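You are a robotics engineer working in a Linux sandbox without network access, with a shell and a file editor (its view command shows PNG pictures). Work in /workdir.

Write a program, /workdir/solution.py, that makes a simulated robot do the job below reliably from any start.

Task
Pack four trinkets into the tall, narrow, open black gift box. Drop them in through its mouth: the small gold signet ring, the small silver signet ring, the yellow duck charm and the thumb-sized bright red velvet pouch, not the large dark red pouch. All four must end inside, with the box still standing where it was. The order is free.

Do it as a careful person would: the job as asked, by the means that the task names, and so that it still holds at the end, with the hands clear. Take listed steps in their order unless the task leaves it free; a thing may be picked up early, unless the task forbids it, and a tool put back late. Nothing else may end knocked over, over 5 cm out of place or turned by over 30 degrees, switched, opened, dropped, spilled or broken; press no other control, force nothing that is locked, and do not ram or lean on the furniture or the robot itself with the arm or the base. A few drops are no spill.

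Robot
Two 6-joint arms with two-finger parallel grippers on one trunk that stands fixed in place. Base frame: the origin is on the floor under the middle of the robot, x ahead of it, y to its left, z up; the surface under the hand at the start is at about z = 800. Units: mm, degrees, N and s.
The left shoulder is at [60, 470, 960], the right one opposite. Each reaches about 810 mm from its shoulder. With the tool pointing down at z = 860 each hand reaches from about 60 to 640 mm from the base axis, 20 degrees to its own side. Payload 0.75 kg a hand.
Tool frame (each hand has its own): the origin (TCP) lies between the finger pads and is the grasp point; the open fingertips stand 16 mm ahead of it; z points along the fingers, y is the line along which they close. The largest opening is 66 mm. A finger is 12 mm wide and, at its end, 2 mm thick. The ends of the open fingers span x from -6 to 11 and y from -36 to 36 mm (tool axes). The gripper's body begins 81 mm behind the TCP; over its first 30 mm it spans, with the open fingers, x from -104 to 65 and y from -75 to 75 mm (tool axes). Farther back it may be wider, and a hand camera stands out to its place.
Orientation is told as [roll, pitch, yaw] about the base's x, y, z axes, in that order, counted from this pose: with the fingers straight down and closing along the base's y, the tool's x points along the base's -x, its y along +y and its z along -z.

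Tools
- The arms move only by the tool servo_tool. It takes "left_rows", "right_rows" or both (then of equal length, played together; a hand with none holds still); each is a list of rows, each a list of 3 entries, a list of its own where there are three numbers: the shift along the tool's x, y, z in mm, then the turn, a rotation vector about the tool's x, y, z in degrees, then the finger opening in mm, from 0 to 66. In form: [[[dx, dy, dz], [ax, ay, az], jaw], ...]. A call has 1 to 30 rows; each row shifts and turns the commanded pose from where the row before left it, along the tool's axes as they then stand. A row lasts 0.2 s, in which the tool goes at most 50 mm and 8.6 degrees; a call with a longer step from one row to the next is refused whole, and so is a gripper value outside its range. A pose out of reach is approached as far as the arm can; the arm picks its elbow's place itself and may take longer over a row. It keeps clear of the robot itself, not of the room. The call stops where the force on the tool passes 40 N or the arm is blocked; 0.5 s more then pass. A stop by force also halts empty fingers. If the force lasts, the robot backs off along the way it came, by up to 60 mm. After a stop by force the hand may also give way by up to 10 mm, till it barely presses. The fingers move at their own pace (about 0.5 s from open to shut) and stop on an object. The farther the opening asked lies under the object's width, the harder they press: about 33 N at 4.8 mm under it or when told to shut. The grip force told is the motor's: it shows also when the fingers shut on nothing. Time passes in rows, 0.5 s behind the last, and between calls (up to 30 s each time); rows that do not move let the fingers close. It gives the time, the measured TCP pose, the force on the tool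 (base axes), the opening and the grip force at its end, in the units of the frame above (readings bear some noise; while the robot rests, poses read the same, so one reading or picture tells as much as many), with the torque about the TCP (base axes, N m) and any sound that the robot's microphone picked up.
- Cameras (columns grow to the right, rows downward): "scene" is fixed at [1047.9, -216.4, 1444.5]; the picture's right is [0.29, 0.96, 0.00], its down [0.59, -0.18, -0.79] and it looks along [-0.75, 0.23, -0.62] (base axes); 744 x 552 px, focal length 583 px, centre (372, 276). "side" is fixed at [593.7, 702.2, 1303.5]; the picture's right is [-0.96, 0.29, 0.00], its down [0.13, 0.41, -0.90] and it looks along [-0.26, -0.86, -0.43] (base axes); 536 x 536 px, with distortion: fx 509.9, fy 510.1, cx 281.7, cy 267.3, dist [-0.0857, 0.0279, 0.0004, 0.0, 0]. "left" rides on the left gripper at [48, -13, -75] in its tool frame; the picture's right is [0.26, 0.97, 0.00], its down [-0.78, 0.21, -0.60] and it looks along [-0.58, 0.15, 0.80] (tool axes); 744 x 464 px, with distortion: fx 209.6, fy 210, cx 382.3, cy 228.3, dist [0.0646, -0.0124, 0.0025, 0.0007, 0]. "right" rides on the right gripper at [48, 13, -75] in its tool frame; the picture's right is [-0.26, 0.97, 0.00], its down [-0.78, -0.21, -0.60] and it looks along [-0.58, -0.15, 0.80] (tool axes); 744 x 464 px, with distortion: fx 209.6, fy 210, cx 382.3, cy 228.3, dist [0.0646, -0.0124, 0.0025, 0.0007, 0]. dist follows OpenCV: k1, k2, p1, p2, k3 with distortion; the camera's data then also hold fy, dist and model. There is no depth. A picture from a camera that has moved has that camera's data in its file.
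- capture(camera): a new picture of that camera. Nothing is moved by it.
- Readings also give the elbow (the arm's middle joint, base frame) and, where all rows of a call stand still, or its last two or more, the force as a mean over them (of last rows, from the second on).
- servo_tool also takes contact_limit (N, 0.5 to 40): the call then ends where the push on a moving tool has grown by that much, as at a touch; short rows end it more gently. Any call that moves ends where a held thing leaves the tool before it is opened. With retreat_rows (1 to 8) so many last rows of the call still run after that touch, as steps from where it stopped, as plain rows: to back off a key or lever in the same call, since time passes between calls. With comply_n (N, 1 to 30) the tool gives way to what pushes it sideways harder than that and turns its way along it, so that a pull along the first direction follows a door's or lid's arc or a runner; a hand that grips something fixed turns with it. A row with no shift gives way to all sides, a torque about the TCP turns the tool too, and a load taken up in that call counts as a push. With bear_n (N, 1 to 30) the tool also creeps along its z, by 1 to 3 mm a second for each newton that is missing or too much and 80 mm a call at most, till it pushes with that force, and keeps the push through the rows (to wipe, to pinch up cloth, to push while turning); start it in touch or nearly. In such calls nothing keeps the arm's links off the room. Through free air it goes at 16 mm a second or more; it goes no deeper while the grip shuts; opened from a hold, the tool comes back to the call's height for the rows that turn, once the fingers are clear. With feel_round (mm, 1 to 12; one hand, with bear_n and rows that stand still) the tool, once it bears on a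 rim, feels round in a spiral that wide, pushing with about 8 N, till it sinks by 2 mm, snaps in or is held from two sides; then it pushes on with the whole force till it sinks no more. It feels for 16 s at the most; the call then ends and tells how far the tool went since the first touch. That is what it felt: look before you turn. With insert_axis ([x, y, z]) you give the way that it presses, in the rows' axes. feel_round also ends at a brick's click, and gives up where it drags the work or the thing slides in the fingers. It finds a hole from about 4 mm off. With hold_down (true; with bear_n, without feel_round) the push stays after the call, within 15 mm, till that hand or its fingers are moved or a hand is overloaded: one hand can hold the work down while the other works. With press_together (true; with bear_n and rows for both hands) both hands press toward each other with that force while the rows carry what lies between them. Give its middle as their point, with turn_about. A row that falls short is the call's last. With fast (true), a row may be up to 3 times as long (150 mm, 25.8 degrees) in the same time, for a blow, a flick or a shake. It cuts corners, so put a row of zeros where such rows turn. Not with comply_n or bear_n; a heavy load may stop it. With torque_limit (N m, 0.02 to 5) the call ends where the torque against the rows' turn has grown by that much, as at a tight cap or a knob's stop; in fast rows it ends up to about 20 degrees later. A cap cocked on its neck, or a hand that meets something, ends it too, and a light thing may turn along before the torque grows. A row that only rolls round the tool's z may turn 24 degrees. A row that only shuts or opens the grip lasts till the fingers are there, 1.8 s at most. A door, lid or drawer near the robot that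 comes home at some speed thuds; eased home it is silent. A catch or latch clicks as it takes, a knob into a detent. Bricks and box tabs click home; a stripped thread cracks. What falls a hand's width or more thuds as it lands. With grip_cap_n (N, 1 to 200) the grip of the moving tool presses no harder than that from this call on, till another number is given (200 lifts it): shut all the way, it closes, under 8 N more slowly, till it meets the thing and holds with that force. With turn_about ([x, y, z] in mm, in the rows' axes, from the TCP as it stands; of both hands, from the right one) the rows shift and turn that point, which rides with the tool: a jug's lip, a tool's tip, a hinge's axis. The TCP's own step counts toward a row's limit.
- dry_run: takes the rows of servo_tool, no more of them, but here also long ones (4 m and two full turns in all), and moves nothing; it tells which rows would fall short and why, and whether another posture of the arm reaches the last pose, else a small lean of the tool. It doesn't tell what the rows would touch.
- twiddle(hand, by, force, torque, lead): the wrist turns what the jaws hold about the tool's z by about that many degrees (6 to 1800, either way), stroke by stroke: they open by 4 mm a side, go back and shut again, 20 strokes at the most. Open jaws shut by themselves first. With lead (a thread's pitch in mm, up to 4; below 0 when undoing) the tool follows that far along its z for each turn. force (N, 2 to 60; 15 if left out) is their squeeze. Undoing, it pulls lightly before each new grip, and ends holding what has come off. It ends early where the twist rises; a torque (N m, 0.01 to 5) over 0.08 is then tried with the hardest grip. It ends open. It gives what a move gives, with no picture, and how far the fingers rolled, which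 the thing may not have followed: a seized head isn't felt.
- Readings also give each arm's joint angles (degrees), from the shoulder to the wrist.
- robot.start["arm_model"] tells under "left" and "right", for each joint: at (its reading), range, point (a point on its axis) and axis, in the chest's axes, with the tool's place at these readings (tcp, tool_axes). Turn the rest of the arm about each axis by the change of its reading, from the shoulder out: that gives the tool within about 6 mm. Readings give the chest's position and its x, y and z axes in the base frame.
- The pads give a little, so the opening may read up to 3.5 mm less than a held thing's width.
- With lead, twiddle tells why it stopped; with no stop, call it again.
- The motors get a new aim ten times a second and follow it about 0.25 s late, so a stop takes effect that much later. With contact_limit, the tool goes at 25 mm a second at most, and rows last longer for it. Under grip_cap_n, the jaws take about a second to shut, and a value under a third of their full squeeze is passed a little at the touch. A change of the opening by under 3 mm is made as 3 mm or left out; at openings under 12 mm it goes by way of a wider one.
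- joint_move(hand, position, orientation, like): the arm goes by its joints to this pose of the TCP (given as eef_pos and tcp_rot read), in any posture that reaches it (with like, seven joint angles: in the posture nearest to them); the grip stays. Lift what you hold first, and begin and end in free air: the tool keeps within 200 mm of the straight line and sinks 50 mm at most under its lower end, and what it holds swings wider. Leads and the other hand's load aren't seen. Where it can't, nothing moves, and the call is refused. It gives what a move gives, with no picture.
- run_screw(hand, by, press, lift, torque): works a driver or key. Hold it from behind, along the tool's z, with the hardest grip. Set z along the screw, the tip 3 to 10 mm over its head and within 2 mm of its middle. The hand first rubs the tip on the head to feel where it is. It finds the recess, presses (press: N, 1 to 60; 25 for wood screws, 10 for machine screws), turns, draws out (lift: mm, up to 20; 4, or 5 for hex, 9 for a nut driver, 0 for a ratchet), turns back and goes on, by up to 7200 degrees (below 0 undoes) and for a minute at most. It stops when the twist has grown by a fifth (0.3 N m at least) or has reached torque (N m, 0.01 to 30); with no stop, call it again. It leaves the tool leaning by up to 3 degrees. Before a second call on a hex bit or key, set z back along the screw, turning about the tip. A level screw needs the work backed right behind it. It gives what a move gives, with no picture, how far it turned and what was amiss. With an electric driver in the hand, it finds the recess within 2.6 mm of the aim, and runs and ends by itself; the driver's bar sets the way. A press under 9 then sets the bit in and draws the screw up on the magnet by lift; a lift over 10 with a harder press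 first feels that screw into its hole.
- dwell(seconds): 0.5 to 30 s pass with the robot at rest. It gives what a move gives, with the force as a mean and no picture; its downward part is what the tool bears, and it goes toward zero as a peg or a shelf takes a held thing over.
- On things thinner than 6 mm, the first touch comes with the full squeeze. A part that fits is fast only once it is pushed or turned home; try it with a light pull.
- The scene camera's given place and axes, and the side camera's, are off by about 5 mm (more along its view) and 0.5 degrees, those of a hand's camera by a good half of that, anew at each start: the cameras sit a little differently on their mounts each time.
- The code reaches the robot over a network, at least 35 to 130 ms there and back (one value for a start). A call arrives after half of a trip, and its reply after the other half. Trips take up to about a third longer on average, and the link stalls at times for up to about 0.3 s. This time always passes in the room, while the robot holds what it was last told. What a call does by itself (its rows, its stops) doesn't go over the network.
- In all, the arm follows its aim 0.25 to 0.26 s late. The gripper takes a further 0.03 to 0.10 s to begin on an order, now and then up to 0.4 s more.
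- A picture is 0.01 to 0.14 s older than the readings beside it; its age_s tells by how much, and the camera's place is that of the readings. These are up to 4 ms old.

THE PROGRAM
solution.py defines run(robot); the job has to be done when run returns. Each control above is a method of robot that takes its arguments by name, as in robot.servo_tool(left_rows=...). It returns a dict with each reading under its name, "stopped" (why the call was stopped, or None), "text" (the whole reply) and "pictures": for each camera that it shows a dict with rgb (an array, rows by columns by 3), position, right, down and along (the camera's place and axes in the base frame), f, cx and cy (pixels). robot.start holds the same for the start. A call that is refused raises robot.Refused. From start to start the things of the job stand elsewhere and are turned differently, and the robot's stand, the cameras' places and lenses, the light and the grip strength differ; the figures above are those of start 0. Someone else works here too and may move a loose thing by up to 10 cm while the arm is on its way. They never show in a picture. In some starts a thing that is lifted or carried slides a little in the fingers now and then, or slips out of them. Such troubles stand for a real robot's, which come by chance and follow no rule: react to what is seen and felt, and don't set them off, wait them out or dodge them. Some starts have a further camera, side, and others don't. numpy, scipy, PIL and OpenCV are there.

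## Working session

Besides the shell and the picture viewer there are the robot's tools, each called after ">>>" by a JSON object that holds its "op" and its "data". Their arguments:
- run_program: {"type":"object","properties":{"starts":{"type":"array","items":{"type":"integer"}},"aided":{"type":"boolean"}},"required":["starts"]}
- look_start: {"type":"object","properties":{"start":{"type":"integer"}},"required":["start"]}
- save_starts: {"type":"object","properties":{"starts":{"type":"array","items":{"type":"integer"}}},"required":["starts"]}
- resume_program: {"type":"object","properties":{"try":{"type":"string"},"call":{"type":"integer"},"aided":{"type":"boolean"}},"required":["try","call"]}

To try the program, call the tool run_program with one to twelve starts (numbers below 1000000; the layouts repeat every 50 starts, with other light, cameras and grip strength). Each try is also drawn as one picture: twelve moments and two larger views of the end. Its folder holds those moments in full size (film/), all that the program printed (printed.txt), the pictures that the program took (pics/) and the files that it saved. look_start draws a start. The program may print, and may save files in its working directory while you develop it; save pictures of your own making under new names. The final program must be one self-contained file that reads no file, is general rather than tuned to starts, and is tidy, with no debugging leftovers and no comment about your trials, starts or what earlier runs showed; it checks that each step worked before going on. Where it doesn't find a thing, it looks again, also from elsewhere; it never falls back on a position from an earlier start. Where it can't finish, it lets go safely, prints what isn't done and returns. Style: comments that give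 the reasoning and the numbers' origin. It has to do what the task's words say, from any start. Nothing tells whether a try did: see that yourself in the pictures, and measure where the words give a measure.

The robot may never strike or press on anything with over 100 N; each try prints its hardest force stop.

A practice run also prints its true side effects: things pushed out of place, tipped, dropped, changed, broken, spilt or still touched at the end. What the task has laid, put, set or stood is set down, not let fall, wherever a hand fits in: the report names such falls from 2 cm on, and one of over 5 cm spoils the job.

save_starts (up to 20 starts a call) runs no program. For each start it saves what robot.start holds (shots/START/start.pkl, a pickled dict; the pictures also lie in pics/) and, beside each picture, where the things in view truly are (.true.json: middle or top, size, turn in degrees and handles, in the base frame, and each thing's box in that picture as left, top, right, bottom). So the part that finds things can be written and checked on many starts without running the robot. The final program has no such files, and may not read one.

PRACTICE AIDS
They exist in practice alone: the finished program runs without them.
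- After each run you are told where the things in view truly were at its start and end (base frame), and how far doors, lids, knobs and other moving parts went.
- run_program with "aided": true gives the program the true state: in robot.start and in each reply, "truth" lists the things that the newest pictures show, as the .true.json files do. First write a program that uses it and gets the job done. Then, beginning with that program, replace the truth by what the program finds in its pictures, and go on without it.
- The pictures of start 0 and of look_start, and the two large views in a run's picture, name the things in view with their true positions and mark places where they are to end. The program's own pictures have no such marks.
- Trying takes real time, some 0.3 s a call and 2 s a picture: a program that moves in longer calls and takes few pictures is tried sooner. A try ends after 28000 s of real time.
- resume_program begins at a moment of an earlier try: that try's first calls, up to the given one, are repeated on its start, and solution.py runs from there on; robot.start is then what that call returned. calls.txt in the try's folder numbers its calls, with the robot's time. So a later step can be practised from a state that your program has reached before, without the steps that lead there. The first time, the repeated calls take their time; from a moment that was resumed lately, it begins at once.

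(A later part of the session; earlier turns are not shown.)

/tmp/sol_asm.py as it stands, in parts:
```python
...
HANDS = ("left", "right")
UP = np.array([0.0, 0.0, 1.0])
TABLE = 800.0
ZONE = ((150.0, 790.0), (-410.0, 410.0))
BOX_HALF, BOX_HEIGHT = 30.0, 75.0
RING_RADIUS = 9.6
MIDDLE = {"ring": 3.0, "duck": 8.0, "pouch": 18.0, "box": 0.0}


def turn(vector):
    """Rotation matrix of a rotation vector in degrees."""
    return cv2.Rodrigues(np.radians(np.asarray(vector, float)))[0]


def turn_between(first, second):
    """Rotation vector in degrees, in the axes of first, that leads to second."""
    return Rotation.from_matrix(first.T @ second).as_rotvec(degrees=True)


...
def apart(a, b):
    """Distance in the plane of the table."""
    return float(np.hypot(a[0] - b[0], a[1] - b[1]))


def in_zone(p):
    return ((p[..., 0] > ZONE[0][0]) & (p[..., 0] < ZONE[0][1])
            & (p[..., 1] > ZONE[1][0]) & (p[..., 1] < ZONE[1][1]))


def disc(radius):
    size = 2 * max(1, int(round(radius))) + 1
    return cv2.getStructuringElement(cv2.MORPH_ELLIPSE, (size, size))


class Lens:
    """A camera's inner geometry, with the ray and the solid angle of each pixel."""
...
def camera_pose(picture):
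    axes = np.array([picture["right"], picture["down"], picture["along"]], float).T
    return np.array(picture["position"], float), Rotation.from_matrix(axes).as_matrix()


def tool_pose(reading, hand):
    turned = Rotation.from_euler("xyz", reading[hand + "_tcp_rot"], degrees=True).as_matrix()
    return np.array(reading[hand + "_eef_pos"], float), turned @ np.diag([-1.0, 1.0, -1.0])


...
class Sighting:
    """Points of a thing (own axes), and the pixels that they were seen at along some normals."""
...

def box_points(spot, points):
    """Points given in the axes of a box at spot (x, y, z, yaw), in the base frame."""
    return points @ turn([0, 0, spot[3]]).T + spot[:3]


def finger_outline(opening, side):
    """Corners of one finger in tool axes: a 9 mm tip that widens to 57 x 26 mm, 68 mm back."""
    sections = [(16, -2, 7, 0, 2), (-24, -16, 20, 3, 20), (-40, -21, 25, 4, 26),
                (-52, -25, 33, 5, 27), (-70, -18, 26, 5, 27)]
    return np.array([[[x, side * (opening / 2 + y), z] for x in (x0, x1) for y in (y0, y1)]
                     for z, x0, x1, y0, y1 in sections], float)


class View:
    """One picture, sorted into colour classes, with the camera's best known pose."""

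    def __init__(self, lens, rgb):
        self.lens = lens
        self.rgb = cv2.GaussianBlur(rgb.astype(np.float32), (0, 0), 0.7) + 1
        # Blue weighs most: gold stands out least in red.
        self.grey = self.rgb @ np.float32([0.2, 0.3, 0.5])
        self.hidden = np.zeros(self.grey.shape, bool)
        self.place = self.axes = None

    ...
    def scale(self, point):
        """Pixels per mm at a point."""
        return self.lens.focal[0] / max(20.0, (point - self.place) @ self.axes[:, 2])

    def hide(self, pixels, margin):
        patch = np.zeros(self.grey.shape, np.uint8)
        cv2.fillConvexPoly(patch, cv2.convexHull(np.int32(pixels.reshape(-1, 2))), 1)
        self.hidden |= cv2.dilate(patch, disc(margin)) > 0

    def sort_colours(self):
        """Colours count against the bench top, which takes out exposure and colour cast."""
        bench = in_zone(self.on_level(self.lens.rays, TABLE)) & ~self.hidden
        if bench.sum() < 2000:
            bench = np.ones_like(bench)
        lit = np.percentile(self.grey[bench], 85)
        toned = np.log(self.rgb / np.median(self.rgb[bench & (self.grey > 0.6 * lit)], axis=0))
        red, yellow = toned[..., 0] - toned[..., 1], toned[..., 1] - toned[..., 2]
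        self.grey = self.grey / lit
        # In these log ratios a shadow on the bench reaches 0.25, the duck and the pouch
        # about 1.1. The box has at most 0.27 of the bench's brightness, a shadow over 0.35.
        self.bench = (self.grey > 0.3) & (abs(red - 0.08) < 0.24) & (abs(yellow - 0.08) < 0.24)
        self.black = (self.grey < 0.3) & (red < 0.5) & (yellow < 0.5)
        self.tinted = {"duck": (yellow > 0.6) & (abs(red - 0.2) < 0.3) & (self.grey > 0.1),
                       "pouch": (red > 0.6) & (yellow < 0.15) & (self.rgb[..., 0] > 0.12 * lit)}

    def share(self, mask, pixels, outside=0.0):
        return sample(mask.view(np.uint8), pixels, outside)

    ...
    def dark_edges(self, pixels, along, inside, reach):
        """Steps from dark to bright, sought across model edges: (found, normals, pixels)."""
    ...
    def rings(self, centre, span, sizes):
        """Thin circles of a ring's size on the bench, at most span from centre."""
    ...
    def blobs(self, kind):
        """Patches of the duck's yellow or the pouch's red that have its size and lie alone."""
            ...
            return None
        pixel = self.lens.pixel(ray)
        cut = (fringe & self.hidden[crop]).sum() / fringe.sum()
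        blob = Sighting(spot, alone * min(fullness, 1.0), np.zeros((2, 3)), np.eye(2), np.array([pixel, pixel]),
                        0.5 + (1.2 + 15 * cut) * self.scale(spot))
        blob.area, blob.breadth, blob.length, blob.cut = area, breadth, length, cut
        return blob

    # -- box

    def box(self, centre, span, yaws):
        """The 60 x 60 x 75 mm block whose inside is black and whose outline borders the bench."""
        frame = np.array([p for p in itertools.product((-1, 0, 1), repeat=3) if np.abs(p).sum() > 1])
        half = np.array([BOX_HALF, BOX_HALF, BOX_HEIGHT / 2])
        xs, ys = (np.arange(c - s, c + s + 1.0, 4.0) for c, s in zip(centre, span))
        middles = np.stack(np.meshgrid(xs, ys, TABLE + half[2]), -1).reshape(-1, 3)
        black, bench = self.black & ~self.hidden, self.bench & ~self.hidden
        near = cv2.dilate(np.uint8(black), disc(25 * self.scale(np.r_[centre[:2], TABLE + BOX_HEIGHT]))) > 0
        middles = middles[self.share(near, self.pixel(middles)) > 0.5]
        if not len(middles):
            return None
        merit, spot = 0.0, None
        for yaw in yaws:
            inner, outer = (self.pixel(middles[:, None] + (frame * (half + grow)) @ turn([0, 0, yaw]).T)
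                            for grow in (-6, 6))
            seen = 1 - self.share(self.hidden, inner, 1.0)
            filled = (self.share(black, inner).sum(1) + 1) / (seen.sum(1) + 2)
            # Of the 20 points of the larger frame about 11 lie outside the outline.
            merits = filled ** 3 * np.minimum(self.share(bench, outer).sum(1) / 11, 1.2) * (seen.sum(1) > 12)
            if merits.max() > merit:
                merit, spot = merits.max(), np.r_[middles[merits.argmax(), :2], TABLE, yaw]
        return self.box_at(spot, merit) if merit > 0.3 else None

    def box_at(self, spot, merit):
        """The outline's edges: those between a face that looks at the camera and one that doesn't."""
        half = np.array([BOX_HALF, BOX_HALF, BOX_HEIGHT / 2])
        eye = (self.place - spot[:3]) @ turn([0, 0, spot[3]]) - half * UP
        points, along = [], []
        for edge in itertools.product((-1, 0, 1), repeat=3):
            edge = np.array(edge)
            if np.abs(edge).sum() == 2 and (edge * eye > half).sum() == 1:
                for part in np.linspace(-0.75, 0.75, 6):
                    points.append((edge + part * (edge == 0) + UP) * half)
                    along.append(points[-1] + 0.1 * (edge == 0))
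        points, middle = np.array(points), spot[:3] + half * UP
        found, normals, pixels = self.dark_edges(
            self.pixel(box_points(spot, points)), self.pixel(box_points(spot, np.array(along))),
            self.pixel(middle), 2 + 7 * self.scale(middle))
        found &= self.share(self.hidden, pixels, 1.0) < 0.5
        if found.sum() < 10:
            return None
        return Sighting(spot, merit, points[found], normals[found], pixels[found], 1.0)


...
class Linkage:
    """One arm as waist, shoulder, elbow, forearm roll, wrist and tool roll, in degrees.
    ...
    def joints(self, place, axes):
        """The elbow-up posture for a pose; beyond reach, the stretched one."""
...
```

```bash
cd /workdir && cat tools/asm.py tools/calib_obs.py tools/calib_fit.py tools/t_fixed.py tools/sheet.py tools/data.py; cat shots/0/pics/000_scene.true.json 2>/dev/null | head -c 3000; ls shots/0 shots/0/pics
```

```text
import glob,types,sys
def source(): return ''.join(open(f).read() for f in sorted(glob.glob('/workdir/parts/p*.py')))
def module():
    open('/tmp/sol_asm.py','w').write(source())
    m=types.ModuleType('sol'); m.__file__='/tmp/sol_asm.py'; exec(compile(source(),'/tmp/sol_asm.py','exec'),m.__dict__); return m
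if __name__=='__main__': open('/workdir/solution.py','w').write(source())
import sys,time; sys.path[:0]=['/workdir/tools']
from t_fixed import *
def finger_edges(o):
    P=[];Tn=[];In=[]
    for sg in(-1,1):
        for a,b,fr in(([7.2,0,16],[-2,0,16],np.linspace(.2,.8,4)),([-2,0,16],[-9.4,1.9,-6],np.linspace(.15,1,5)),([7.2,3.4,16],[13.5,7.2,-6],np.linspace(.15,1,5))):
            a=np.array(a,float);b=np.array(b,float)
            for v in(a,b): v[1]=sg*(v[1]+o/2)
            for f in fr: P.append(a+f*(b-a));Tn.append(S.unit(b-a));In.append([2.5,sg*(o/2+4),6])
    return np.array(P),np.array(Tn),np.array(In,float)
def extract(run):
    L,caps=load(run); st=L[0]; s=int(run.split('start')[1]); T=truth(s%50); out=[]; lens=None
    mount={}
    for h in S.HANDS:
        p,R=S.tool_pose(st,h); c,C=S.camera_pose(st['pictures'][h]); mount[h]=(R.T@(c-p),R.T@C)
    K={h:S.Linkage(st,h) for h in S.HANDS}
    prevq={h:None for h in S.HANDS}; dirs={h:np.zeros(6) for h in S.HANDS}
    for c in L:
        if c['tag']=='go':
            h=c['hand']; q=K[h].joints(*S.tool_pose(c,h))
            if prevq[h] is not None:
                d=q-prevq[h]; dirs[h]=np.where(abs(d)>.3,np.sign(d),dirs[h])
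            prevq[h]=q
        if c['tag']!='cap' or c['cam'] not in S.HANDS: continue
        h=c['cam']; pic=dict(c['pic']); pic['rgb']=cv2.imread(c['file'])[...,::-1]
        lens=lens or S.Lens(pic); v=S.View(lens,pic['rgb']); v.place,v.axes=S.camera_pose(pic)
        R=v.axes@mount[h][1].T; p=v.place-R@mount[h][0]; o=c['last'][h+'_opening']
        for sg in(-1,1):
            F=S.finger_outline(o,sg)
            for a,b in zip(F,F[1:]):
                pts=np.linspace(a,b,6).reshape(-1,3); v.hide(v.pixel(p+pts@R.T),10)
        v.sort_colours()
        P,Tn,In=finger_edges(o)
        ok,n,px=v.dark_edges(v.pixel(p+P@R.T),v.pixel(p+(P+.1*Tn)@R.T),v.pixel(p+In@R.T),12)
        obs=[('finger',None,P[ok],n[ok],px[ok],.7)]
        B={k:v.blobs(k) for k in('duck','pouch')}
        for t in T:
            k=KIND[t['name']]; ce=np.array(t['centre']); ce[2]=800+S.MIDDLE[k]
            if not v.open_to_view(ce[None])[0] and k!='box': continue
            if k=='ring': l=v.rings(ce,[45,45],[.85,1,1.15])
            elif k=='box': l=[b for b in[v.box(ce,[36,36],t['yaw']+np.arange(-8,9,4))] if b]
            else: l=B[k]
            l=[f for f in l if S.apart(f.spot,ce)<45]
            if not l: obs.append(('miss',k,np.linalg.norm(ce-v.place),v.pixel(ce))); continue
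            f=max(l,key=lambda f:f.merit)
            yaw=0
            if k=='box': yaw=t['yaw']+90*np.round((f.spot[3]-t['yaw'])/90)
            obs.append((k,tuple(np.r_[ce,yaw]),f.points,f.normals,f.pixels,f.noise))
        out.append(dict(h=h,q=K[h].joints(p,R),dirs=dirs[h].copy(),obs=obs,file=c['file'],F=np.r_[c['last'][h+'_wrist_force'],c['last'][h+'_ft_torque']]))
    return dict(K=K,mount=mount,lens=lens,pics=out)
if __name__=='__main__':
    for run in sys.argv[1:]:
        d=extract(run); d['K']={h:k.__dict__ for h,k in d['K'].items()}; d['lens']=d['lens'].__dict__
        pickle.dump(d,open(run+'/obs.pkl','wb'))
        for p in d['pics']:
            m=[(o[1],int(o[2]),o[3].round().tolist()) for o in p['obs'] if o[0]=='miss' and o[2]<300]
            if 0: print(p['file'][-25:],m)
        print(len(d['pics']),{k:sum(o[0]==k for p in d['pics'] for o in p['obs']) for k in('ring','duck','pouch','box','miss')})
import sys,time; sys.path[:0]=['/workdir/tools']
from t_fixed import *
from scipy.optimize import least_squares
def mk(cls,d): o=cls.__new__(cls); o.__dict__.update(d); return o
def feats(q):
    a,s,e,r1,w,r2=np.radians(q); t=np.sin(s+e+w)
    return np.array([np.sin(s),np.sin(s+e),t,np.cos(r2),np.sin(r2)])
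def fit(run,h,mode):
    d=pickle.load(open(run+'/obs.pkl','rb')); K=mk(S.Linkage,d['K'][h]); lens=mk(S.Lens,d['lens']); m=d['mount'][h]
    pics=[p for p in d['pics'] if p['h']==h]; n=len(pics)
    fm=np.mean([feats(p['q']) for p in pics],0)
    def dq(x,i):
        p=pics[i]; r=x[6:12].copy()
        if 'sag' in mode: r+=x[12:42].reshape(6,5)@(feats(p['q'])-fm)
        if 'back' in mode: r+=x[42:48]*p['dirs']
        return r
    def resp(x,i,extra=np.zeros(6),tag=False):
        p=pics[i]; P,R=K.pose(p['q']+dq(x,i)+extra); P=P+R@x[48:51]+x[54:57]; R=R@S.turn(x[51:54]); B=S.turn(x[57:60]); P=K.shoulder+B@(P-K.shoulder); R=B@R; c=m[0]+x[:3]; C=S.turn(x[3:6])@m[1]; out=[]
        for o in p['obs']:
            if o[0]=='miss': continue
            X=o[2] if o[0]=='finger' else (S.box_points(np.array(o[1]),o[2])-P)@R
            r=((lens.pixel((X-c)@C)-o[4])*o[3]).sum(1)
            out.append((o[0],r) if tag else r/o[5]/np.sqrt(max(1,len(r)/6))*(.5 if o[0]=='finger' else 1))
        return out if tag else np.concatenate(out)
    pri=np.r_[2.5,2.5,2.5,.35,.35,.35,[3]*6,[3]*30,[1]*6,[4]*3,[2]*3,[4]*3,[1]*3]
    f=lambda x:np.concatenate([resp(x,i) for i in range(n)])
    x=np.zeros(60); act=list(range(12))+(list(range(12,42)) if 'sag' in mode else [])+(list(range(42,48)) if 'back' in mode else [])+(list(range(48,54)) if 'tool' in mode else [])+(list(range(54,60)) if 'base' in mode else [])
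    for c in (10,3,1.5,1,.7,.7):
        r0=f(x); J=np.zeros((len(r0),60))
        for j in act: J[:,j]=(f(x+.01*np.eye(60)[j])-r0)/.01
        y=x.copy()
        for _ in range(6):
            w=1/(1+((r0+J@(y-x))/c)**2)
            y=np.linalg.solve(J.T@(J*w[:,None])+np.diag(1/pri**2),J.T@(w*(J@x-r0)))
        x=y
    class r: cost=np.log(1+(f(x)/.7)**2).sum()
    R={}
    for i in range(n):
        for k,rr in resp(x,i,tag=True): R.setdefault(k,[]).extend(rr)
    print(run[-7:],h,mode,'cost %.0f'%r.cost,{k:round(float(np.percentile(np.abs(v),50)),2) for k,v in R.items()},'mount',x[:6],'off',x[6:12])
    if 'back' in mode: print('back',x[42:48])
    if 'tool' in mode or 'base' in mode: print('     tool',x[48:54],'base',x[54:60])
    return x,pics,K,dq,resp
if __name__=='__main__':
  for run in ('runs/005_start0','runs/005_start9','runs/005_start26'):
    for h in S.HANDS:
        for mode in sys.argv[1:]: fit(run,h,mode)
import sys,time; sys.path[:0]=['/workdir/tools']
from data import *
import asm; S=asm.module()
KIND={'signet ring':'ring','duck charm':'duck','velvet bead pouch':'pouch','tall gift box':'box'}
def truth(s):
    th={}
    for f in glob.glob(f'/workdir/shots/{s}/pics/*.true.json'):
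        for t in json.load(open(f))['things']:
            if t['name'] in KIND: th[tuple(t['centre'])]=t
    return list(th.values())
if __name__=='__main__':
  M={};t0=time.time()
  for s in range(40):
    st=pickle.load(open(f'shots/{s}/start.pkl','rb')); T=truth(s)
    for cam in('scene','side'):
        pic=st['pictures'][cam]; v=S.View(S.Lens(pic),pic['rgb']); v.place,v.axes=S.camera_pose(pic); v.sort_colours()
        c=np.mean(S.ZONE,1); sp=np.diff(S.ZONE)[:,0]/2
        F={'ring':v.rings(c,sp,[1.0]),'duck':v.blobs('duck'),'pouch':v.blobs('pouch'),'box':[b for b in [v.box(c,sp,range(0,90,9))] if b]}
        msg=''
        for k,l in F.items():
            tt=[t for t in T if KIND[t['name']]==k]; used=set()
            for t in tt:
                m=[f for f in l if S.apart(f.spot,t['centre'])<(30 if cam=='scene' else 40)]
                if not m: msg+=f' MISS {k} {t["centre"][:2]}'; continue
                f=max(m,key=lambda f:f.merit); used.add(id(f))
                M.setdefault((cam,k),[]).append([S.apart(f.spot,t['centre']),f.merit]+[getattr(f,a) for a in('size','area','breadth','length') if hasattr(f,a)])
            for f in l:
                if id(f) not in used: msg+=f' FALSE {k} {f.spot.round()[:2]} m{f.merit:.2f} '+' '.join(f'{getattr(f,a):.2f}' for a in('size','area','breadth','length') if hasattr(f,a))
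        if msg: print(s,cam,msg)
  for k,v in M.items(): print(k,len(v),np.percentile(v,[0,5,50,95,100],axis=0).T.round(2).tolist())
  print(time.time()-t0)
import sys,cv2,numpy as np,os
def sheet(out,files,cols=3,crop=None,scale=1):
    ims=[]
    for f in files:
        im=cv2.imread(f) if isinstance(f,str) else f
        if crop: im=im[crop[1]:crop[3],crop[0]:crop[2]]
        if scale!=1: im=cv2.resize(im,None,fx=scale,fy=scale,interpolation=cv2.INTER_CUBIC if scale>1 else cv2.INTER_AREA)
        im=im.copy()
        if isinstance(f,str): cv2.putText(im,os.path.basename(f)[:-4],(4,16),0,.55,(0,255,0),2)
        ims.append(im)
    H=max(i.shape[0] for i in ims);W=max(i.shape[1] for i in ims)
    ims=[cv2.copyMakeBorder(i,0,H-i.shape[0],0,W-i.shape[1],0) for i in ims]
    while len(ims)%cols: ims.append(ims[0]*0)
    cv2.imwrite(out,np.vstack([np.hstack(ims[i:i+cols]) for i in range(0,len(ims),cols)]),[1,92])
if __name__=='__main__':
    sheet(sys.argv[1],sys.argv[3:],int(sys.argv[2]))
import sys,pickle,glob,json,os; sys.path.insert(0,'/workdir/tools')
from kin import *
np.set_printoptions(precision=2,suppress=True,linewidth=200)
def load(run):
    L=pickle.load(open(run+'/log.pkl','rb'))
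    fs=sorted(f for f in glob.glob(run+'/pics/*.png') if not os.path.basename(f).startswith('000'))
    caps=[r for r in L if r['tag']=='cap']
    assert len(fs)==len(caps),(len(fs),len(caps))
    for r,f in zip(caps,fs):
        r['file']=f; r['pic']=r['pictures'][r['cam']]
    return L,caps
def proj(pic,P):
    R=np.array([pic['right'],pic['down'],pic['along']]); X=(np.atleast_2d(P)-pic['position'])@R.T
    K=np.array([[pic['f'],0,pic['cx']],[0,pic.get('fy',pic['f']),pic['cy']],[0,0,1]])
    return cv2.projectPoints(X,np.zeros(3),np.zeros(3),K,np.array(pic.get('dist',np.zeros(5)),float))[0][:,0]
{"time_s": 0.0, "things": [{"name": "signet ring", "centre": [417.0, 185.0, 803.0], "size": [24.0, 22.0, 6.0], "yaw": 95.0, "tilt": 0, "foot_top_z": [800.0, 806.0], "box": [493, 315, 508, 325]}, {"name": "tall gift box", "centre": [405.0, 30.0, 838.0], "size": [60.0, 60.0, 75.0], "yaw": -58.0, "tilt": 0, "foot_top_z": [800.0, 875.0], "box": [382, 280, 439, 352]}, {"name": "signet ring", "centre": [465.0, -209.0, 803.0], "size": [24.0, 22.0, 6.0], "yaw": 43.0, "tilt": 0, "foot_top_z": [800.0, 806.0], "box": [255, 384, 271, 397]}, {"name": "duck charm", "centre": [613.0, 49.0, 817.0], "size": [19.0, 16.0, 34.0], "yaw": -46.0, "tilt": 0, "foot_top_z": [800.0, 834.0], "box": [467, 414, 482, 437]}, {"name": "velvet bead pouch", "centre": [661.0, -159.0, 818.0], "size": [27.0, 23.0, 37.0], "yaw": -69.0, "tilt": 0, "foot_top_z": [800.0, 837.0], "box": [315, 480, 340, 513]}]}shots/0:
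pics
start.pkl

shots/0/pics:
000_left.json
000_left.png
000_left.true.json
000_right.json
000_right.png
000_right.true.json
000_scene.json
000_scene.png
000_scene.true.json
000_side.json
000_side.png
000_side.true.json
```

View /workdir/start0/pics/000_scene.png

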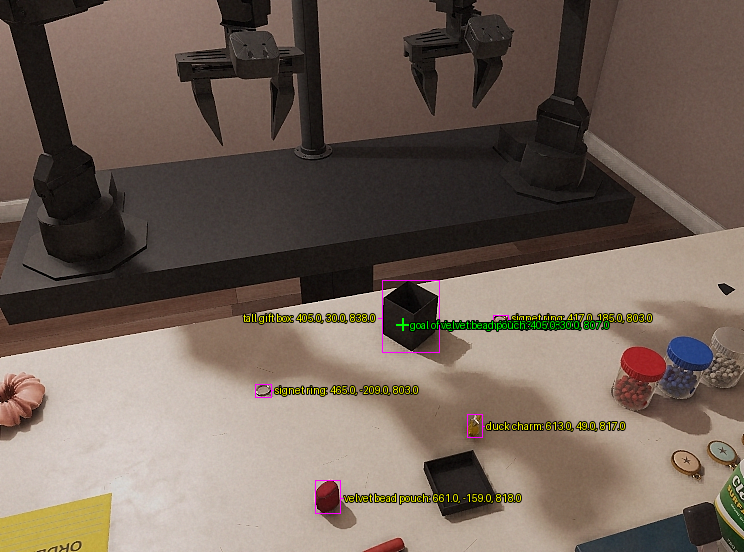

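```bash
cd /workdir && python3 tools/sheet.py view/a.jpg 2 shots/2/pics/000_scene.png shots/34/pics/000_scene.png shots/18/pics/000_scene.png shots/13/pics/000_scene.png; cp view/a.jpg view/a.jpeg; python3 -c "
import cv2; cv2.imwrite('view/a.png',cv2.imread('view/a.jpg'))"
```

```text
(no output)
```

View /workdir/view/a.jpg

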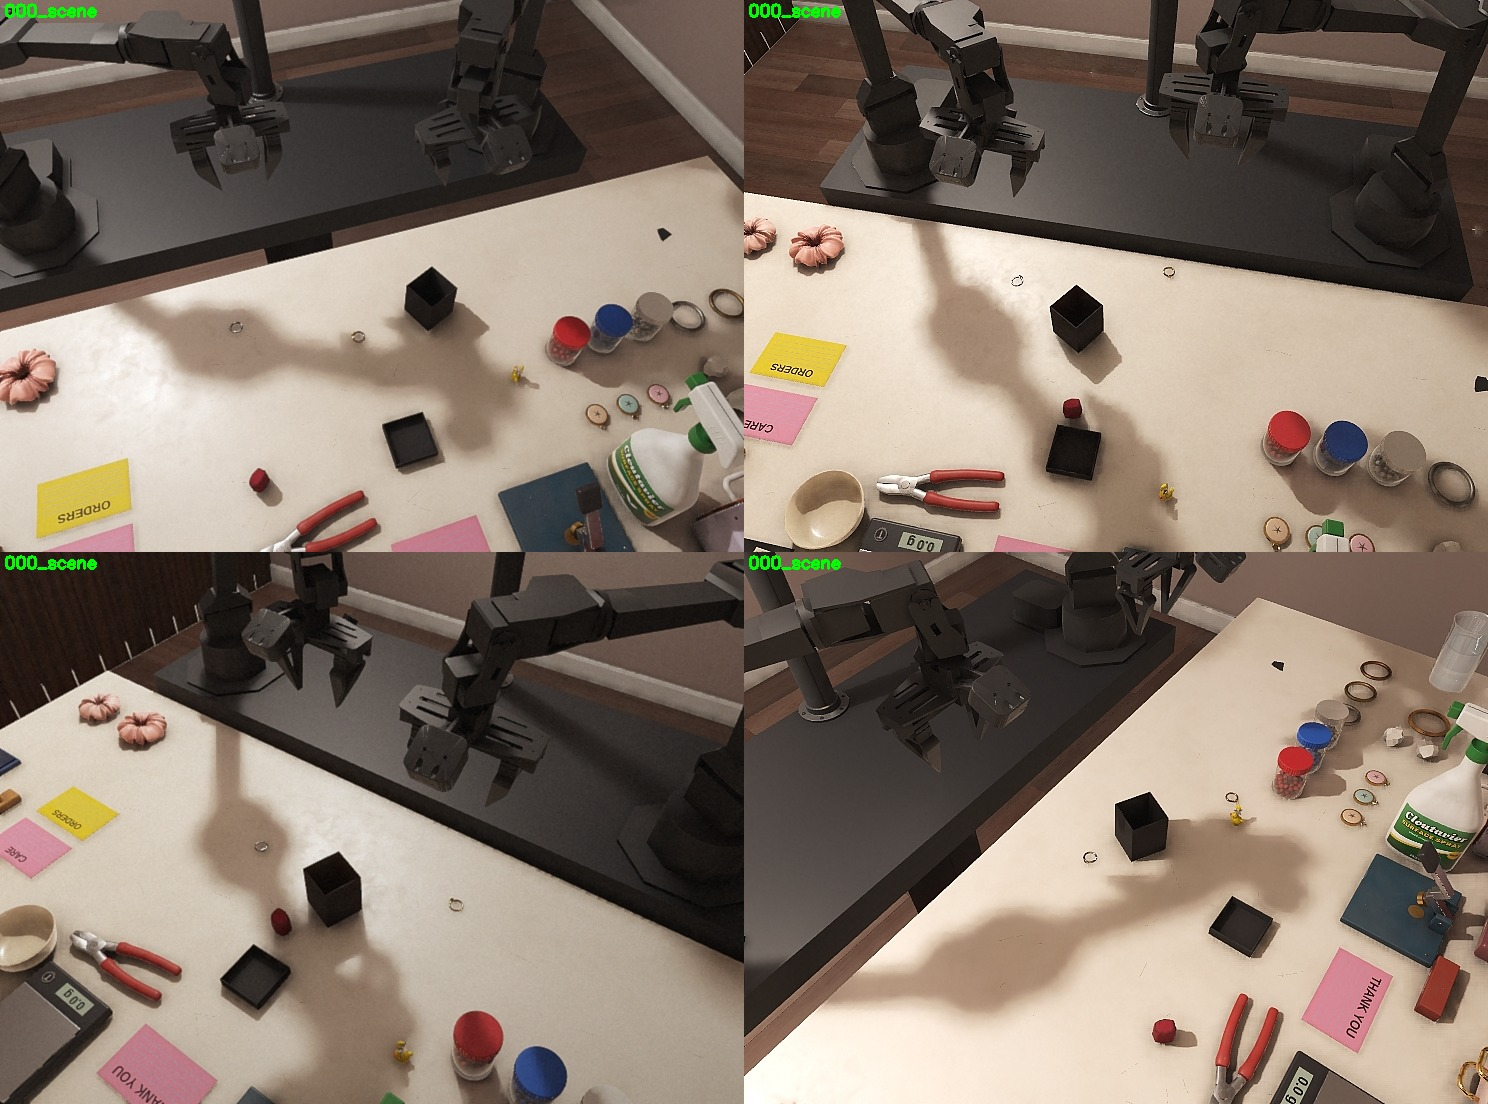

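```bash
cd /workdir && mkdir -p dev && cat > parts/p4_belief.py <<'EOF'


# ---------------------------------------------------------------- estimation

class Belief:
    """Kalman filter over named groups of unknowns: errors of arms and cameras, places of things."""

    def __init__(self):
        self.mean, self.cov, self.where = np.zeros(0), np.zeros((0, 0)), {}

    def __getitem__(self, name):
        return self.mean[self.where[name]]

    def reset(self, name, value, sigma):
        """Starts a group anew, with no ties to the others."""
        if name not in self.where:
            self.where[name] = len(self.mean) + np.arange(len(sigma))
            self.mean, self.cov = np.pad(self.mean, (0, len(sigma))), np.pad(self.cov, (0, len(sigma)))
        at = self.where[name]
        self.mean[at] = value
        self.cov[at, :] = self.cov[:, at] = 0
        self.loosen(name, sigma)

    def loosen(self, name, sigma):
        self.cov[self.where[name], self.where[name]] += np.square(sigma)

    def fuse(self, names, misfit, gate):
        """Takes in a measurement unless its chi-square passes gate; tells whether it did.

        misfit() gives its residuals, in standard deviations, at the present mean.
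        """
        prior = self.mean.copy()
        for _ in range(3):
            now = misfit()
            slope = np.zeros((len(now), len(prior)))
            for i in np.concatenate([self.where[name] for name in names]):
                self.mean[i] += 0.01
                slope[:, i] = (misfit() - now) / 0.01
                self.mean[i] -= 0.01
            wanted = slope @ (self.mean - prior) - now
            noise = np.ones(len(now))
            for _ in range(4):
                gain = np.linalg.solve(slope @ self.cov @ slope.T + np.diag(noise), slope @ self.cov).T
                step = gain @ wanted
                # Cauchy weights: a stray edge point counts for little.
                noise = 1 + (slope @ step - wanted) ** 2
            self.mean = prior + step
        if step @ np.linalg.solve(self.cov, step) + 2 * np.percentile(noise - 1, 70) > gate:
            self.mean = prior
            return False
        self.cov = self.cov - gain @ slope @ self.cov
        self.cov = (self.cov + self.cov.T) / 2
        return True
EOF
cat > parts/p5_arm.py <<'EOF'


# ---------------------------------------------------------------- arms

class Setback(Exception):
    """A step did not work; the thing in question is tried anew."""


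class Arm:
    """Brings the joints to given readings, and knows from the belief where the tool then truly is."""

    # Half the band in which friction holds each joint, in degrees (measured with small steps).
    SLACK = np.array([0.12, 1.05, 0.3, 0.12, 0.2, 0.15])

    def __init__(self, robot, hand, belief):
        self.robot, self.hand, self.belief = robot, hand, belief
        self.links = Linkage(robot.start, hand)
        self.side = np.sign(self.links.shoulder[1])
        self.read(robot.start)
        self.jaw = self.opening
        self.aim, self.sag, self.way = self.joints.copy(), np.zeros(6), np.zeros(6)
        self.parked = False
        # Errors of the six joint readings, and of the shoulder's place and lean.
        belief.reset(hand, 0, [1.5, 1.2, 1.5, 3.5, 2.0, 3.5, 4, 4, 4, 0.5, 0.5])

    def read(self, reply):
        self.joints = self.links.joints(*tool_pose(reply, self.hand))
        self.opening = reply[self.hand + "_opening"]

    def pose(self, joints=None):
        """The tool's true place and axes at these readings, or at the present ones."""
        error = self.belief[self.hand]
        place, axes = self.links.pose((self.joints if joints is None else joints) + error[:6])
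        lean, shoulder = turn([error[9], error[10], 0]), self.links.shoulder
        return shoulder + error[6:9] + lean @ (place - shoulder), lean @ axes

    def solve(self, place, axes):
        """The readings at which the tool truly has this pose."""
        error = self.belief[self.hand]
        lean, shoulder = turn([error[9], error[10], 0]), self.links.shoulder
        return self.links.joints(shoulder + (place - shoulder - error[6:9]) @ lean, lean.T @ axes) - error[:6]

    def play(self, rows, **options):
        reply = self.robot.servo_tool(**{self.hand + "_rows": rows}, **options)
        self.read(reply)
        return reply

    def rows(self, aims):
        poses = [self.links.pose(aim) for aim in aims]
        return [[((place - before) @ was).tolist(), turn_between(was, axes).tolist(), self.jaw]
                for (before, was), (place, axes) in zip(poses, poses[1:])]

    def go(self, place, axes, pace=25.0):
        """Moves joint by joint in step, at pace mm a row; tells whether nothing cut it short.

        Each joint is aimed past its goal by what it lagged last time, and one that
        turns back first crosses its friction band, so that all start together.
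        """
        goal = self.solve(place, axes)
        needed = abs(goal - self.joints) > 0.2 * self.SLACK
        way = np.where(needed, np.sign(goal - self.joints), self.way)
        first = self.aim + (way - self.way) * self.SLACK
        last = np.where(needed, goal + self.sag + way * self.SLACK, self.aim)
        trial = np.array([row[:2] for row in self.rows(np.linspace(first, last, 9))])
        count = int(np.ceil(8 * (np.linalg.norm(trial, axis=2) / [pace, 7.0]).max())) + 1
        rows = self.rows([self.aim, *np.linspace(first, last, count + 1)])
        self.aim, self.way, self.parked = last, way, False
        for begin in range(0, len(rows), 27):
            reply = self.play(rows[begin:begin + 27] + self.rest(2))
            if reply["stopped"] or "out of reach" in reply["text"]:
                self.aim = self.joints + self.sag + way * self.SLACK
                return False
        self.sag = self.aim - self.joints - way * self.SLACK
        return True

    def rest(self, count):
        return [[[0, 0, 0], [0, 0, 0], self.jaw]] * count

    def set_jaw(self, jaw):
        self.jaw = float(np.clip(jaw, 0, 66))
        self.play(self.rest(6), grip_cap_n=GRIP)

    def holds(self):
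        return self.jaw == 0 and self.opening > 1.5

    def park(self):
        """To its own side and high up, out of the other arm's way, looking at the bench."""
        if self.parked:
            return
        place, yaw = np.array([250.0, 370.0 * self.side, 1080.0]), -28.0 * self.side
        axes = hand_axes(yaw, 0)
        self.go(place, axes)
        # joint_move takes an absolute pose, which makes the dead-reckoned aim exact again.
        self.aim = self.links.joints(place, axes)
        self.read(self.robot.joint_move(hand=self.hand, position=place.tolist(), orientation=[0, 0, yaw]))
        self.way, self.sag, self.parked = np.zeros(6), self.aim - self.joints, True
EOF
cat > parts/p6_world.py <<'EOF'


# ---------------------------------------------------------------- what is where

class Thing:
    """state is 'lost', 'lying', 'held' or 'packed'; seen_in is the last view that showed it."""

    def __init__(self, name, kind):
        self.name, self.kind = name, kind
        self.state, self.seen_in, self.sighting = "lost", None, None
        self.tries = 0


def finger_edges(opening):
    """Points on the fingertips' outline as the hand camera sees it, their edges' run, a point within."""
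    edges = (([7.2, 0, 16], [-2, 0, 16]), ([-2, 0, 16], [-9.4, 1.9, -6]), ([7.2, 3.4, 16], [13.5, 7.2, -6]))
    rows = [np.array([np.add(begin, part * np.subtract(end, begin)) for part in (share, share + 0.01)]
                     + [[2.5, 4, 6]]) for begin, end in edges for share in (0.2, 0.4, 0.6, 0.8)]
    rows = np.array(rows) + [0, opening / 2, 0]
    return np.concatenate([rows, rows * [1, -1, 1]]).transpose(1, 0, 2)


class World:
    """Follows the things through all pictures, and calibrates arms and cameras on them."""

    # Chi-square beyond which a sighting is not the thing at its known place: about 4.5 sigma.
    GATE = 22.0
    # A thing may be moved by 100 mm; the rest is for the cameras' errors.
    ROAM = 135.0

    def __init__(self, robot):
        self.robot, self.belief = robot, Belief()
        self.arms = {hand: Arm(robot, hand, self.belief) for hand in HANDS}
        pictures = robot.start["pictures"]
        self.fixed = [camera for camera in pictures if camera not in HANDS]
        self.lenses = {camera: Lens(picture) for camera, picture in pictures.items()}
        self.mounts, self.latest, self.phantoms = {}, {}, []
        for camera, picture in pictures.items():
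            place, axes = camera_pose(picture)
            if camera in HANDS:
                tcp, tool = tool_pose(robot.start, camera)
                self.mounts[camera] = (place - tcp) @ tool, tool.T @ axes
                self.belief.reset(camera + " camera", 0, [3, 3, 5, 0.4, 0.4, 0.4])
            else:
                self.mounts[camera] = place, axes
                self.belief.reset(camera + " camera", 0, [6, 6, 10, 0.6, 0.6, 0.6])
        self.box = Thing("box", "box")
        self.trinkets = [Thing("first ring", "ring"), Thing("second ring", "ring"),
                         Thing("duck", "duck"), Thing("pouch", "pouch")]

    def spot(self, thing):
        return self.belief[thing.name][:3]

    def aim(self, view):
        """Gives a view its camera's pose as now believed."""
        error, (place, axes) = self.belief[view.camera + " camera"], self.mounts[view.camera]
        view.place, view.axes = place + axes @ error[:3], axes @ turn(error[3:])
        if view.camera in HANDS:
            view.tcp, view.tool = self.arms[view.camera].pose(view.joints)
            view.place, view.axes = view.tcp + view.tool @ view.place, view.tool @ view.axes
        return view

    def look(self, camera, picture=None):
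        """Takes a picture and learns from all that it shows."""
        picture = picture or self.robot.capture(camera=camera)["pictures"][camera]
        view = View(camera, self.lenses[camera], picture["rgb"])
        if camera in HANDS:
            arm, (place, axes), (offset, tilt) = self.arms[camera], camera_pose(picture), self.mounts[camera]
            view.joints = arm.links.joints(place - axes @ tilt.T @ offset, axes @ tilt.T)
            if camera in self.latest:
                # The joints' errors change a little with the posture.
                moved = np.linalg.norm(view.joints - self.latest[camera].joints)
                self.belief.loosen(camera, np.r_[np.full(6, 0.02 + 0.025 * np.sqrt(moved)), np.zeros(5)])
            self.see_fingers(self.aim(view), arm)
        self.aim(view).sort_colours()
        for kind in ("box", "pouch", "duck", "ring"):
            self.follow(view, [thing for thing in [self.box] + self.trinkets
                               if thing.kind == kind and thing.state in ("lost", "lying")])
        self.latest[camera] = view
        return view

    def see_fingers(self, view, arm):
        """The fingertips show how the camera sits on the hand; then they are masked, with their load."""
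        def pixel(points):
            return view.pixel(view.tcp + points @ view.tool.T)

        if arm.jaw > 0:
            view.sort_colours()
            points, along, inside = finger_edges(arm.opening)
            found, normals, pixels = view.dark_edges(pixel(points), pixel(along), pixel(inside),
                                                     5 if view.camera in self.latest else 12)

            def misfit():
                self.aim(view)
                return ((pixel(points) - pixels) * normals).sum(1)[found] / 2.0

            if found.sum() > 10:
                self.belief.fuse([view.camera + " camera"], misfit, self.GATE)
            self.aim(view)
        else:
            view.hide(pixel(2.6 * np.eye(3)[0] + 8 * UP + 24 * np.r_[np.eye(3), -np.eye(3)]), 12)
        for side in (-1, 1):
            sections = finger_outline(arm.opening, side)
            for front, back in zip(sections, sections[1:]):
                view.hide(pixel(np.linspace(front, back, 6)), 6)

    def follow(self, view, things):
        """Matches a view's sightings with the things of one kind."""
        if not things:
            return
        sightings = [s for s in self.search(view, things)
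                     if not any(kind == things[0].kind and apart(s.spot, spot) < 30 for kind, spot in self.phantoms)]
        for thing in things:
            if thing.state == "lying" and sightings:
                nearest = min(sightings, key=lambda s: apart(s.spot, self.spot(thing)))
                if self.fuse(view, thing, nearest):
                    sightings.remove(nearest)
        for thing in things:
            if thing.seen_in is view or (thing.state == "lying" and not self.looks_bare(view, thing)):
                continue
            others = [self.spot(other) for other in things if other is not thing and other.state == "lying"]
            free = [s for s in sightings if s.merit > SURE[thing.kind]
                    and all(apart(s.spot, spot) > 25 for spot in others)
                    and (thing.state == "lost" or apart(s.spot, self.spot(thing)) < self.ROAM)]
            if free:
                best = max(free, key=lambda s: s.merit)
                sightings.remove(best)
                self.belief.reset(thing.name, np.r_[best.spot, 0][:4], VAGUE[thing.kind])
                thing.state = "lying"
                self.fuse(view, thing, best)

    def search(self, view, things):
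        kind, lost = things[0].kind, any(thing.state == "lost" for thing in things)
        whole = np.mean(ZONE, axis=1), np.diff(ZONE)[:, 0] / 2
        if kind == "box":
            if lost:
                box = view.camera in self.fixed and view.box(*whole, range(0, 90, 9))
            else:
                known = self.belief["box"]
                box = view.box_near(known) or view.box(known, [self.ROAM] * 2, known[3] + np.arange(-45, 45, 9))
            return [box] if box else []
        if kind == "ring":
            # Below 0.6 pixels per mm the band is too thin to tell from specks.
            return [ring for ring in view.rings(*whole, [0.87, 1.0, 1.15]) if view.scale(ring.spot) > 0.5]
        return view.blobs(kind)

    def fuse(self, view, thing, sighting):
        def misfit():
            points = placed(thing.kind, self.belief[thing.name], sighting.points)
            return ((self.aim(view).pixel(points) - sighting.pixels) * sighting.normals).sum(1) / sighting.noise

        names = [thing.name, view.camera + " camera"] + [view.camera] * (view.camera in HANDS)
        fits = self.belief.fuse(names, misfit, self.GATE)
        self.aim(view)
        if fits:
            thing.seen_in, thing.sighting = view, sighting
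        return fits

    def looks_bare(self, view, thing):
        """Whether the view shows the bench, and clearly enough, where the thing should be."""
        spot = self.spot(thing)
        if thing.kind == "box":
            points = placed("box", self.belief["box"], BOX_FRAME * (BOX_SIZE - 4) + BOX_SIZE * UP)
            return view.share(view.bench & ~view.hidden, view.pixel(points)).mean() > 0.1
        around = spot + 16 * np.array([[0, 0, 0], [1, 0, 0], [-1, 0, 0], [0, 1, 0], [0, -1, 0]])
        return view.scale(spot) > 0.55 and view.share(view.bench & ~view.hidden, view.pixel(around)).mean() > 0.7

    def clutter(self, centre, views):
        """A function that tells how far points are from any room near centre not seen to be empty.

        Room is empty where some view sees the bench through it.
        """
        step = 6.0
        corner = np.array([centre[0] - 186, centre[1] - 186, TABLE + 9])
        cells = corner + step * np.moveaxis(np.mgrid[:63, :63, :13], 0, -1)
        empty = np.zeros(cells.shape[:3], bool)
        for view in views:
            self.aim(view)
            clear = cv2.morphologyEx(np.uint8(view.bench), cv2.MORPH_CLOSE, disc(3 * view.scale(centre)))
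            empty |= view.share((clear > 0) & ~view.hidden, view.pixel(cells)) > 0.5
        empty |= np.linalg.norm((cells - centre)[..., :2], axis=-1) < 24
        # What stands on the bench reaches down to it.
        full = np.logical_and.accumulate(~empty, axis=2)
        distance = ndimage.distance_transform_edt(~np.pad(full, ((0, 0), (0, 0), (0, 6))), step)
        return lambda points: ndimage.map_coordinates(distance, ((points - corner) / step).T, order=1, cval=50.0).T
EOF
cat > parts/p7_plan.py <<'EOF'


# ---------------------------------------------------------------- choosing poses

def hand_axes(yaw, lean):
    """Fingers level with each other, leaning from straight down toward yaw, away from the camera."""
    return turn([0, 0, yaw]) @ turn([0, -lean, 0]) @ np.diag([-1.0, 1.0, -1.0])


def block(*spans):
    """Points on the faces of a block, 13 mm apart at most."""
    grid = np.stack(np.meshgrid(*(np.linspace(a, b, int((b - a) / 13) + 2) for a, b in spans)), -1)
    grid = grid.reshape(-1, 3)
    return grid[((grid == grid.min(0)) | (grid == grid.max(0))).any(1)]


# Rail, hand camera, the housing opposite it, and wrist, in tool axes.
BODY = np.concatenate([block((-30, 36), (-75, 75), (-110, -81)), block((36, 65), (-25, 25), (-110, -72)),
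                       block((-104, -30), (-25, 25), (-140, -97)), block((-35, 35), (-35, 35), (-200, -110))])
# The face of a fingertip.
PAD = np.array([[2.6 + across * (4.6 + 0.34 * back), 0, 16 - back]
                for back in np.arange(0.0, 25.0) for across in np.linspace(-1, 1, 11)])
ORIENTATIONS = [(lean, hand_axes(yaw, lean)) for yaw in range(-180, 180, 10) for lean in range(-45, 60, 4)]


def finger_points(opening):
    sections = np.concatenate([finger_outline(opening, side) for side in (-1, 1)], axis=1)
    return np.concatenate([np.linspace(a, b, 11 if i == 0 else 3).reshape(-1, 3)
                           for i, (a, b) in enumerate(zip(sections, sections[1:]))])


def grip_place(kind, spot, axes, height=0.0):
    """The TCP for a grip, or height above it on the way in.

    The part of the pads that is level with the thing's widest girth is centred on it. The
    way in leans half as much as the hand, which keeps the thing in the camera's view.
    """
    pad = PAD @ axes.T
    table = pad[:, 2].min() - TIP_LIFT[kind]
    level = pad[abs(pad[:, 2] - table - GIRTH[kind]) < 2.5].mean(0)
    way_out = UP - axes[:, 2]
    return np.array([spot[0] - level[0], spot[1] - level[1], TABLE - table]) + way_out * height / way_out[2]


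def drop_place(box, load, axes, height):
    """The TCP that has the load (tool axes) over the box's middle, the tips height above the rim."""
    return np.r_[(box[:3] - axes @ load)[:2], TABLE + BOX_HEIGHT + height - (PAD @ axes.T)[:, 2].min()]


def off_box(box, points, hollow):
    """Distance of points from the box, or from its 2 mm walls."""
    local = abs((points - box[:3]) @ turn([0, 0, box[3]]))
    outside = np.linalg.norm(np.maximum(local[..., :2] - BOX_HALF, 0), axis=-1)
    inside = np.maximum(BOX_HALF - 2 - local[..., :2].max(-1), 0) * hollow
    return np.hypot(outside + inside, np.maximum(points[..., 2] - TABLE - BOX_HEIGHT, 0))


def strain(joints):
    """Cost of a posture: infinite near the joints' ends, and rising as the arm stretches."""
    _, shoulder, elbow, roll, wrist, spin = joints
    if not (-25 < shoulder < 76 and 26 < elbow < 135 and abs(roll) < 100 and 14 < wrist < 118 and abs(spin) < 165):
        return np.inf
    return (max(0, 45 - elbow) / 12) ** 2 + (max(0, 30 - wrist) / 12) ** 2 + (roll / 60) ** 2 + (spin / 110) ** 2


def cheapest(options, extra):
    """The (cost, option) that is cheapest once the costly extra(option) is added."""
    best = np.inf, None
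    for cost, option in sorted(options, key=lambda pair: pair[0]):
        if cost >= best[0]:
            break
        cost += extra(option)
        if cost < best[0]:
            best = cost, option
    return best


def plan_grip(arm, kind, spot, box, clutter, across=lambda axes: 0.0):
    """(cost, axes) of the best grip at spot; across(axes) adds a cost of the closing line's own."""
    hand = np.concatenate([finger_points(JAW[kind]), BODY])

    def crowding(axes):
        places = np.array([grip_place(kind, spot, axes, height) for height in (0, 25, 50)])
        points = places[:, None] + hand @ axes.T
        room, above = off_box(box, points, False).min(), points[0, -len(BODY):, 2].min() - TABLE
        if room < 5 or above < 8 or strain(arm.solve(grip_place(kind, spot, axes, HOVER), axes)) == np.inf:
            return np.inf
        return (max(0, 22 - room) / 5) ** 2 + (max(0, 20 - clutter(points).min()) / 5) ** 2 + (max(0, 25 - above) / 8) ** 2

    return cheapest([(strain(arm.solve(grip_place(kind, spot, axes), axes)) + (lean / 25) ** 2 + across(axes), axes)
                     for lean, axes in ORIENTATIONS], crowding)


def plan_drop(arm, box, load, gripped):
    """(cost, axes) of the best pose over the box; it keeps the load about as level as it was gripped."""
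    def overhead(axes):
        return 0 if strain(arm.solve(drop_place(box, load, axes, OVER_RIM), axes)) < np.inf else np.inf

    return cheapest([(strain(arm.solve(drop_place(box, load, axes, 0), axes)) + (lean / 30) ** 2
                      + 2 * np.sum((axes[2] - gripped[2]) ** 2), axes) for lean, axes in ORIENTATIONS], overhead)
EOF
python3 - <<'EOF'
import re
p='/workdir/parts/p1_geo.py'; s=open(p).read()
s=s.replace('''MIDDLE = {"ring": 3.0, "duck": 8.0, "pouch": 18.0, "box": 0.0}
''','''BOX_SIZE = np.array([BOX_HALF, BOX_HALF, BOX_HEIGHT / 2])
BOX_FRAME = np.array([p for p in itertools.product((-1, 0, 1), repeat=3) if np.abs(p).sum() > 1])
MIDDLE = {"ring": 3.0, "duck": 8.0, "pouch": 18.0, "box": 0.0}
VAGUE = {"ring": [60, 60, 0.5, 3], "duck": [60, 60, 1.5, 1], "pouch": [60, 60, 3, 1], "box": [60, 60, 0.3, 20]}
SURE = {"ring": 0.6, "duck": 0.5, "pouch": 0.5, "box": 0.55}
TIP_LIFT = {"ring": 0.0, "duck": 1.0, "pouch": 8.0}
GIRTH = {"ring": 2.0, "duck": 8.0, "pouch": 16.0}
JAW = {"ring": 42.0, "duck": 42.0, "pouch": 50.0}
GRIP = 15.0
HOVER, OVER_RIM = 150.0, 65.0
''')
open(p,'w').write(s)
p='/workdir/parts/p2_view.py'; s=open(p).read()
s=s.replace('''def box_points(spot, points):
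    """Points given in the axes of a box at spot (x, y, z, yaw), in the base frame."""
    return points @ turn([0, 0, spot[3]]).T + spot[:3]
''','''def placed(kind, spot, points):
    """A thing's own points in the base frame. spot is x, y, z and the box's yaw or a ring's oversize in %."""
    return spot[:3] + (points @ turn([0, 0, spot[3]]).T if kind == "box" else points * (1 + spot[3] / 100))
''')
s=s.replace('''    def __init__(self, lens, rgb):
        self.lens = lens
''','''    def __init__(self, camera, lens, rgb):
        self.camera, self.lens = camera, lens
''').replace("self.place = self.axes = None","self.place = self.axes = self.joints = self.tcp = self.tool = None")
i=s.index("    # -- box")
s=s[:i]+'''    # -- box

    def box_merits(self, feet, yaw):
        """How well a box standing at each of feet is dark within and has the bench around its outline."""
        inner, outer = (self.pixel(feet[:, None] + (BOX_FRAME * (BOX_SIZE + grow) + BOX_SIZE * UP) @ turn([0, 0, yaw]).T)
                        for grow in (-6, 6))
        seen = (1 - self.share(self.hidden, inner, 1.0)).sum(1)
        filled = (self.share(self.dark & ~self.hidden, inner).sum(1) + 1) / (seen + 1)
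        # Of the 20 points of the larger frame about 11 lie outside the outline.
        framed = np.minimum(self.share(self.bench & ~self.hidden, outer).sum(1) / 11, 1.2)
        return filled ** 3, framed, seen / len(BOX_FRAME)

    def box_near(self, spot):
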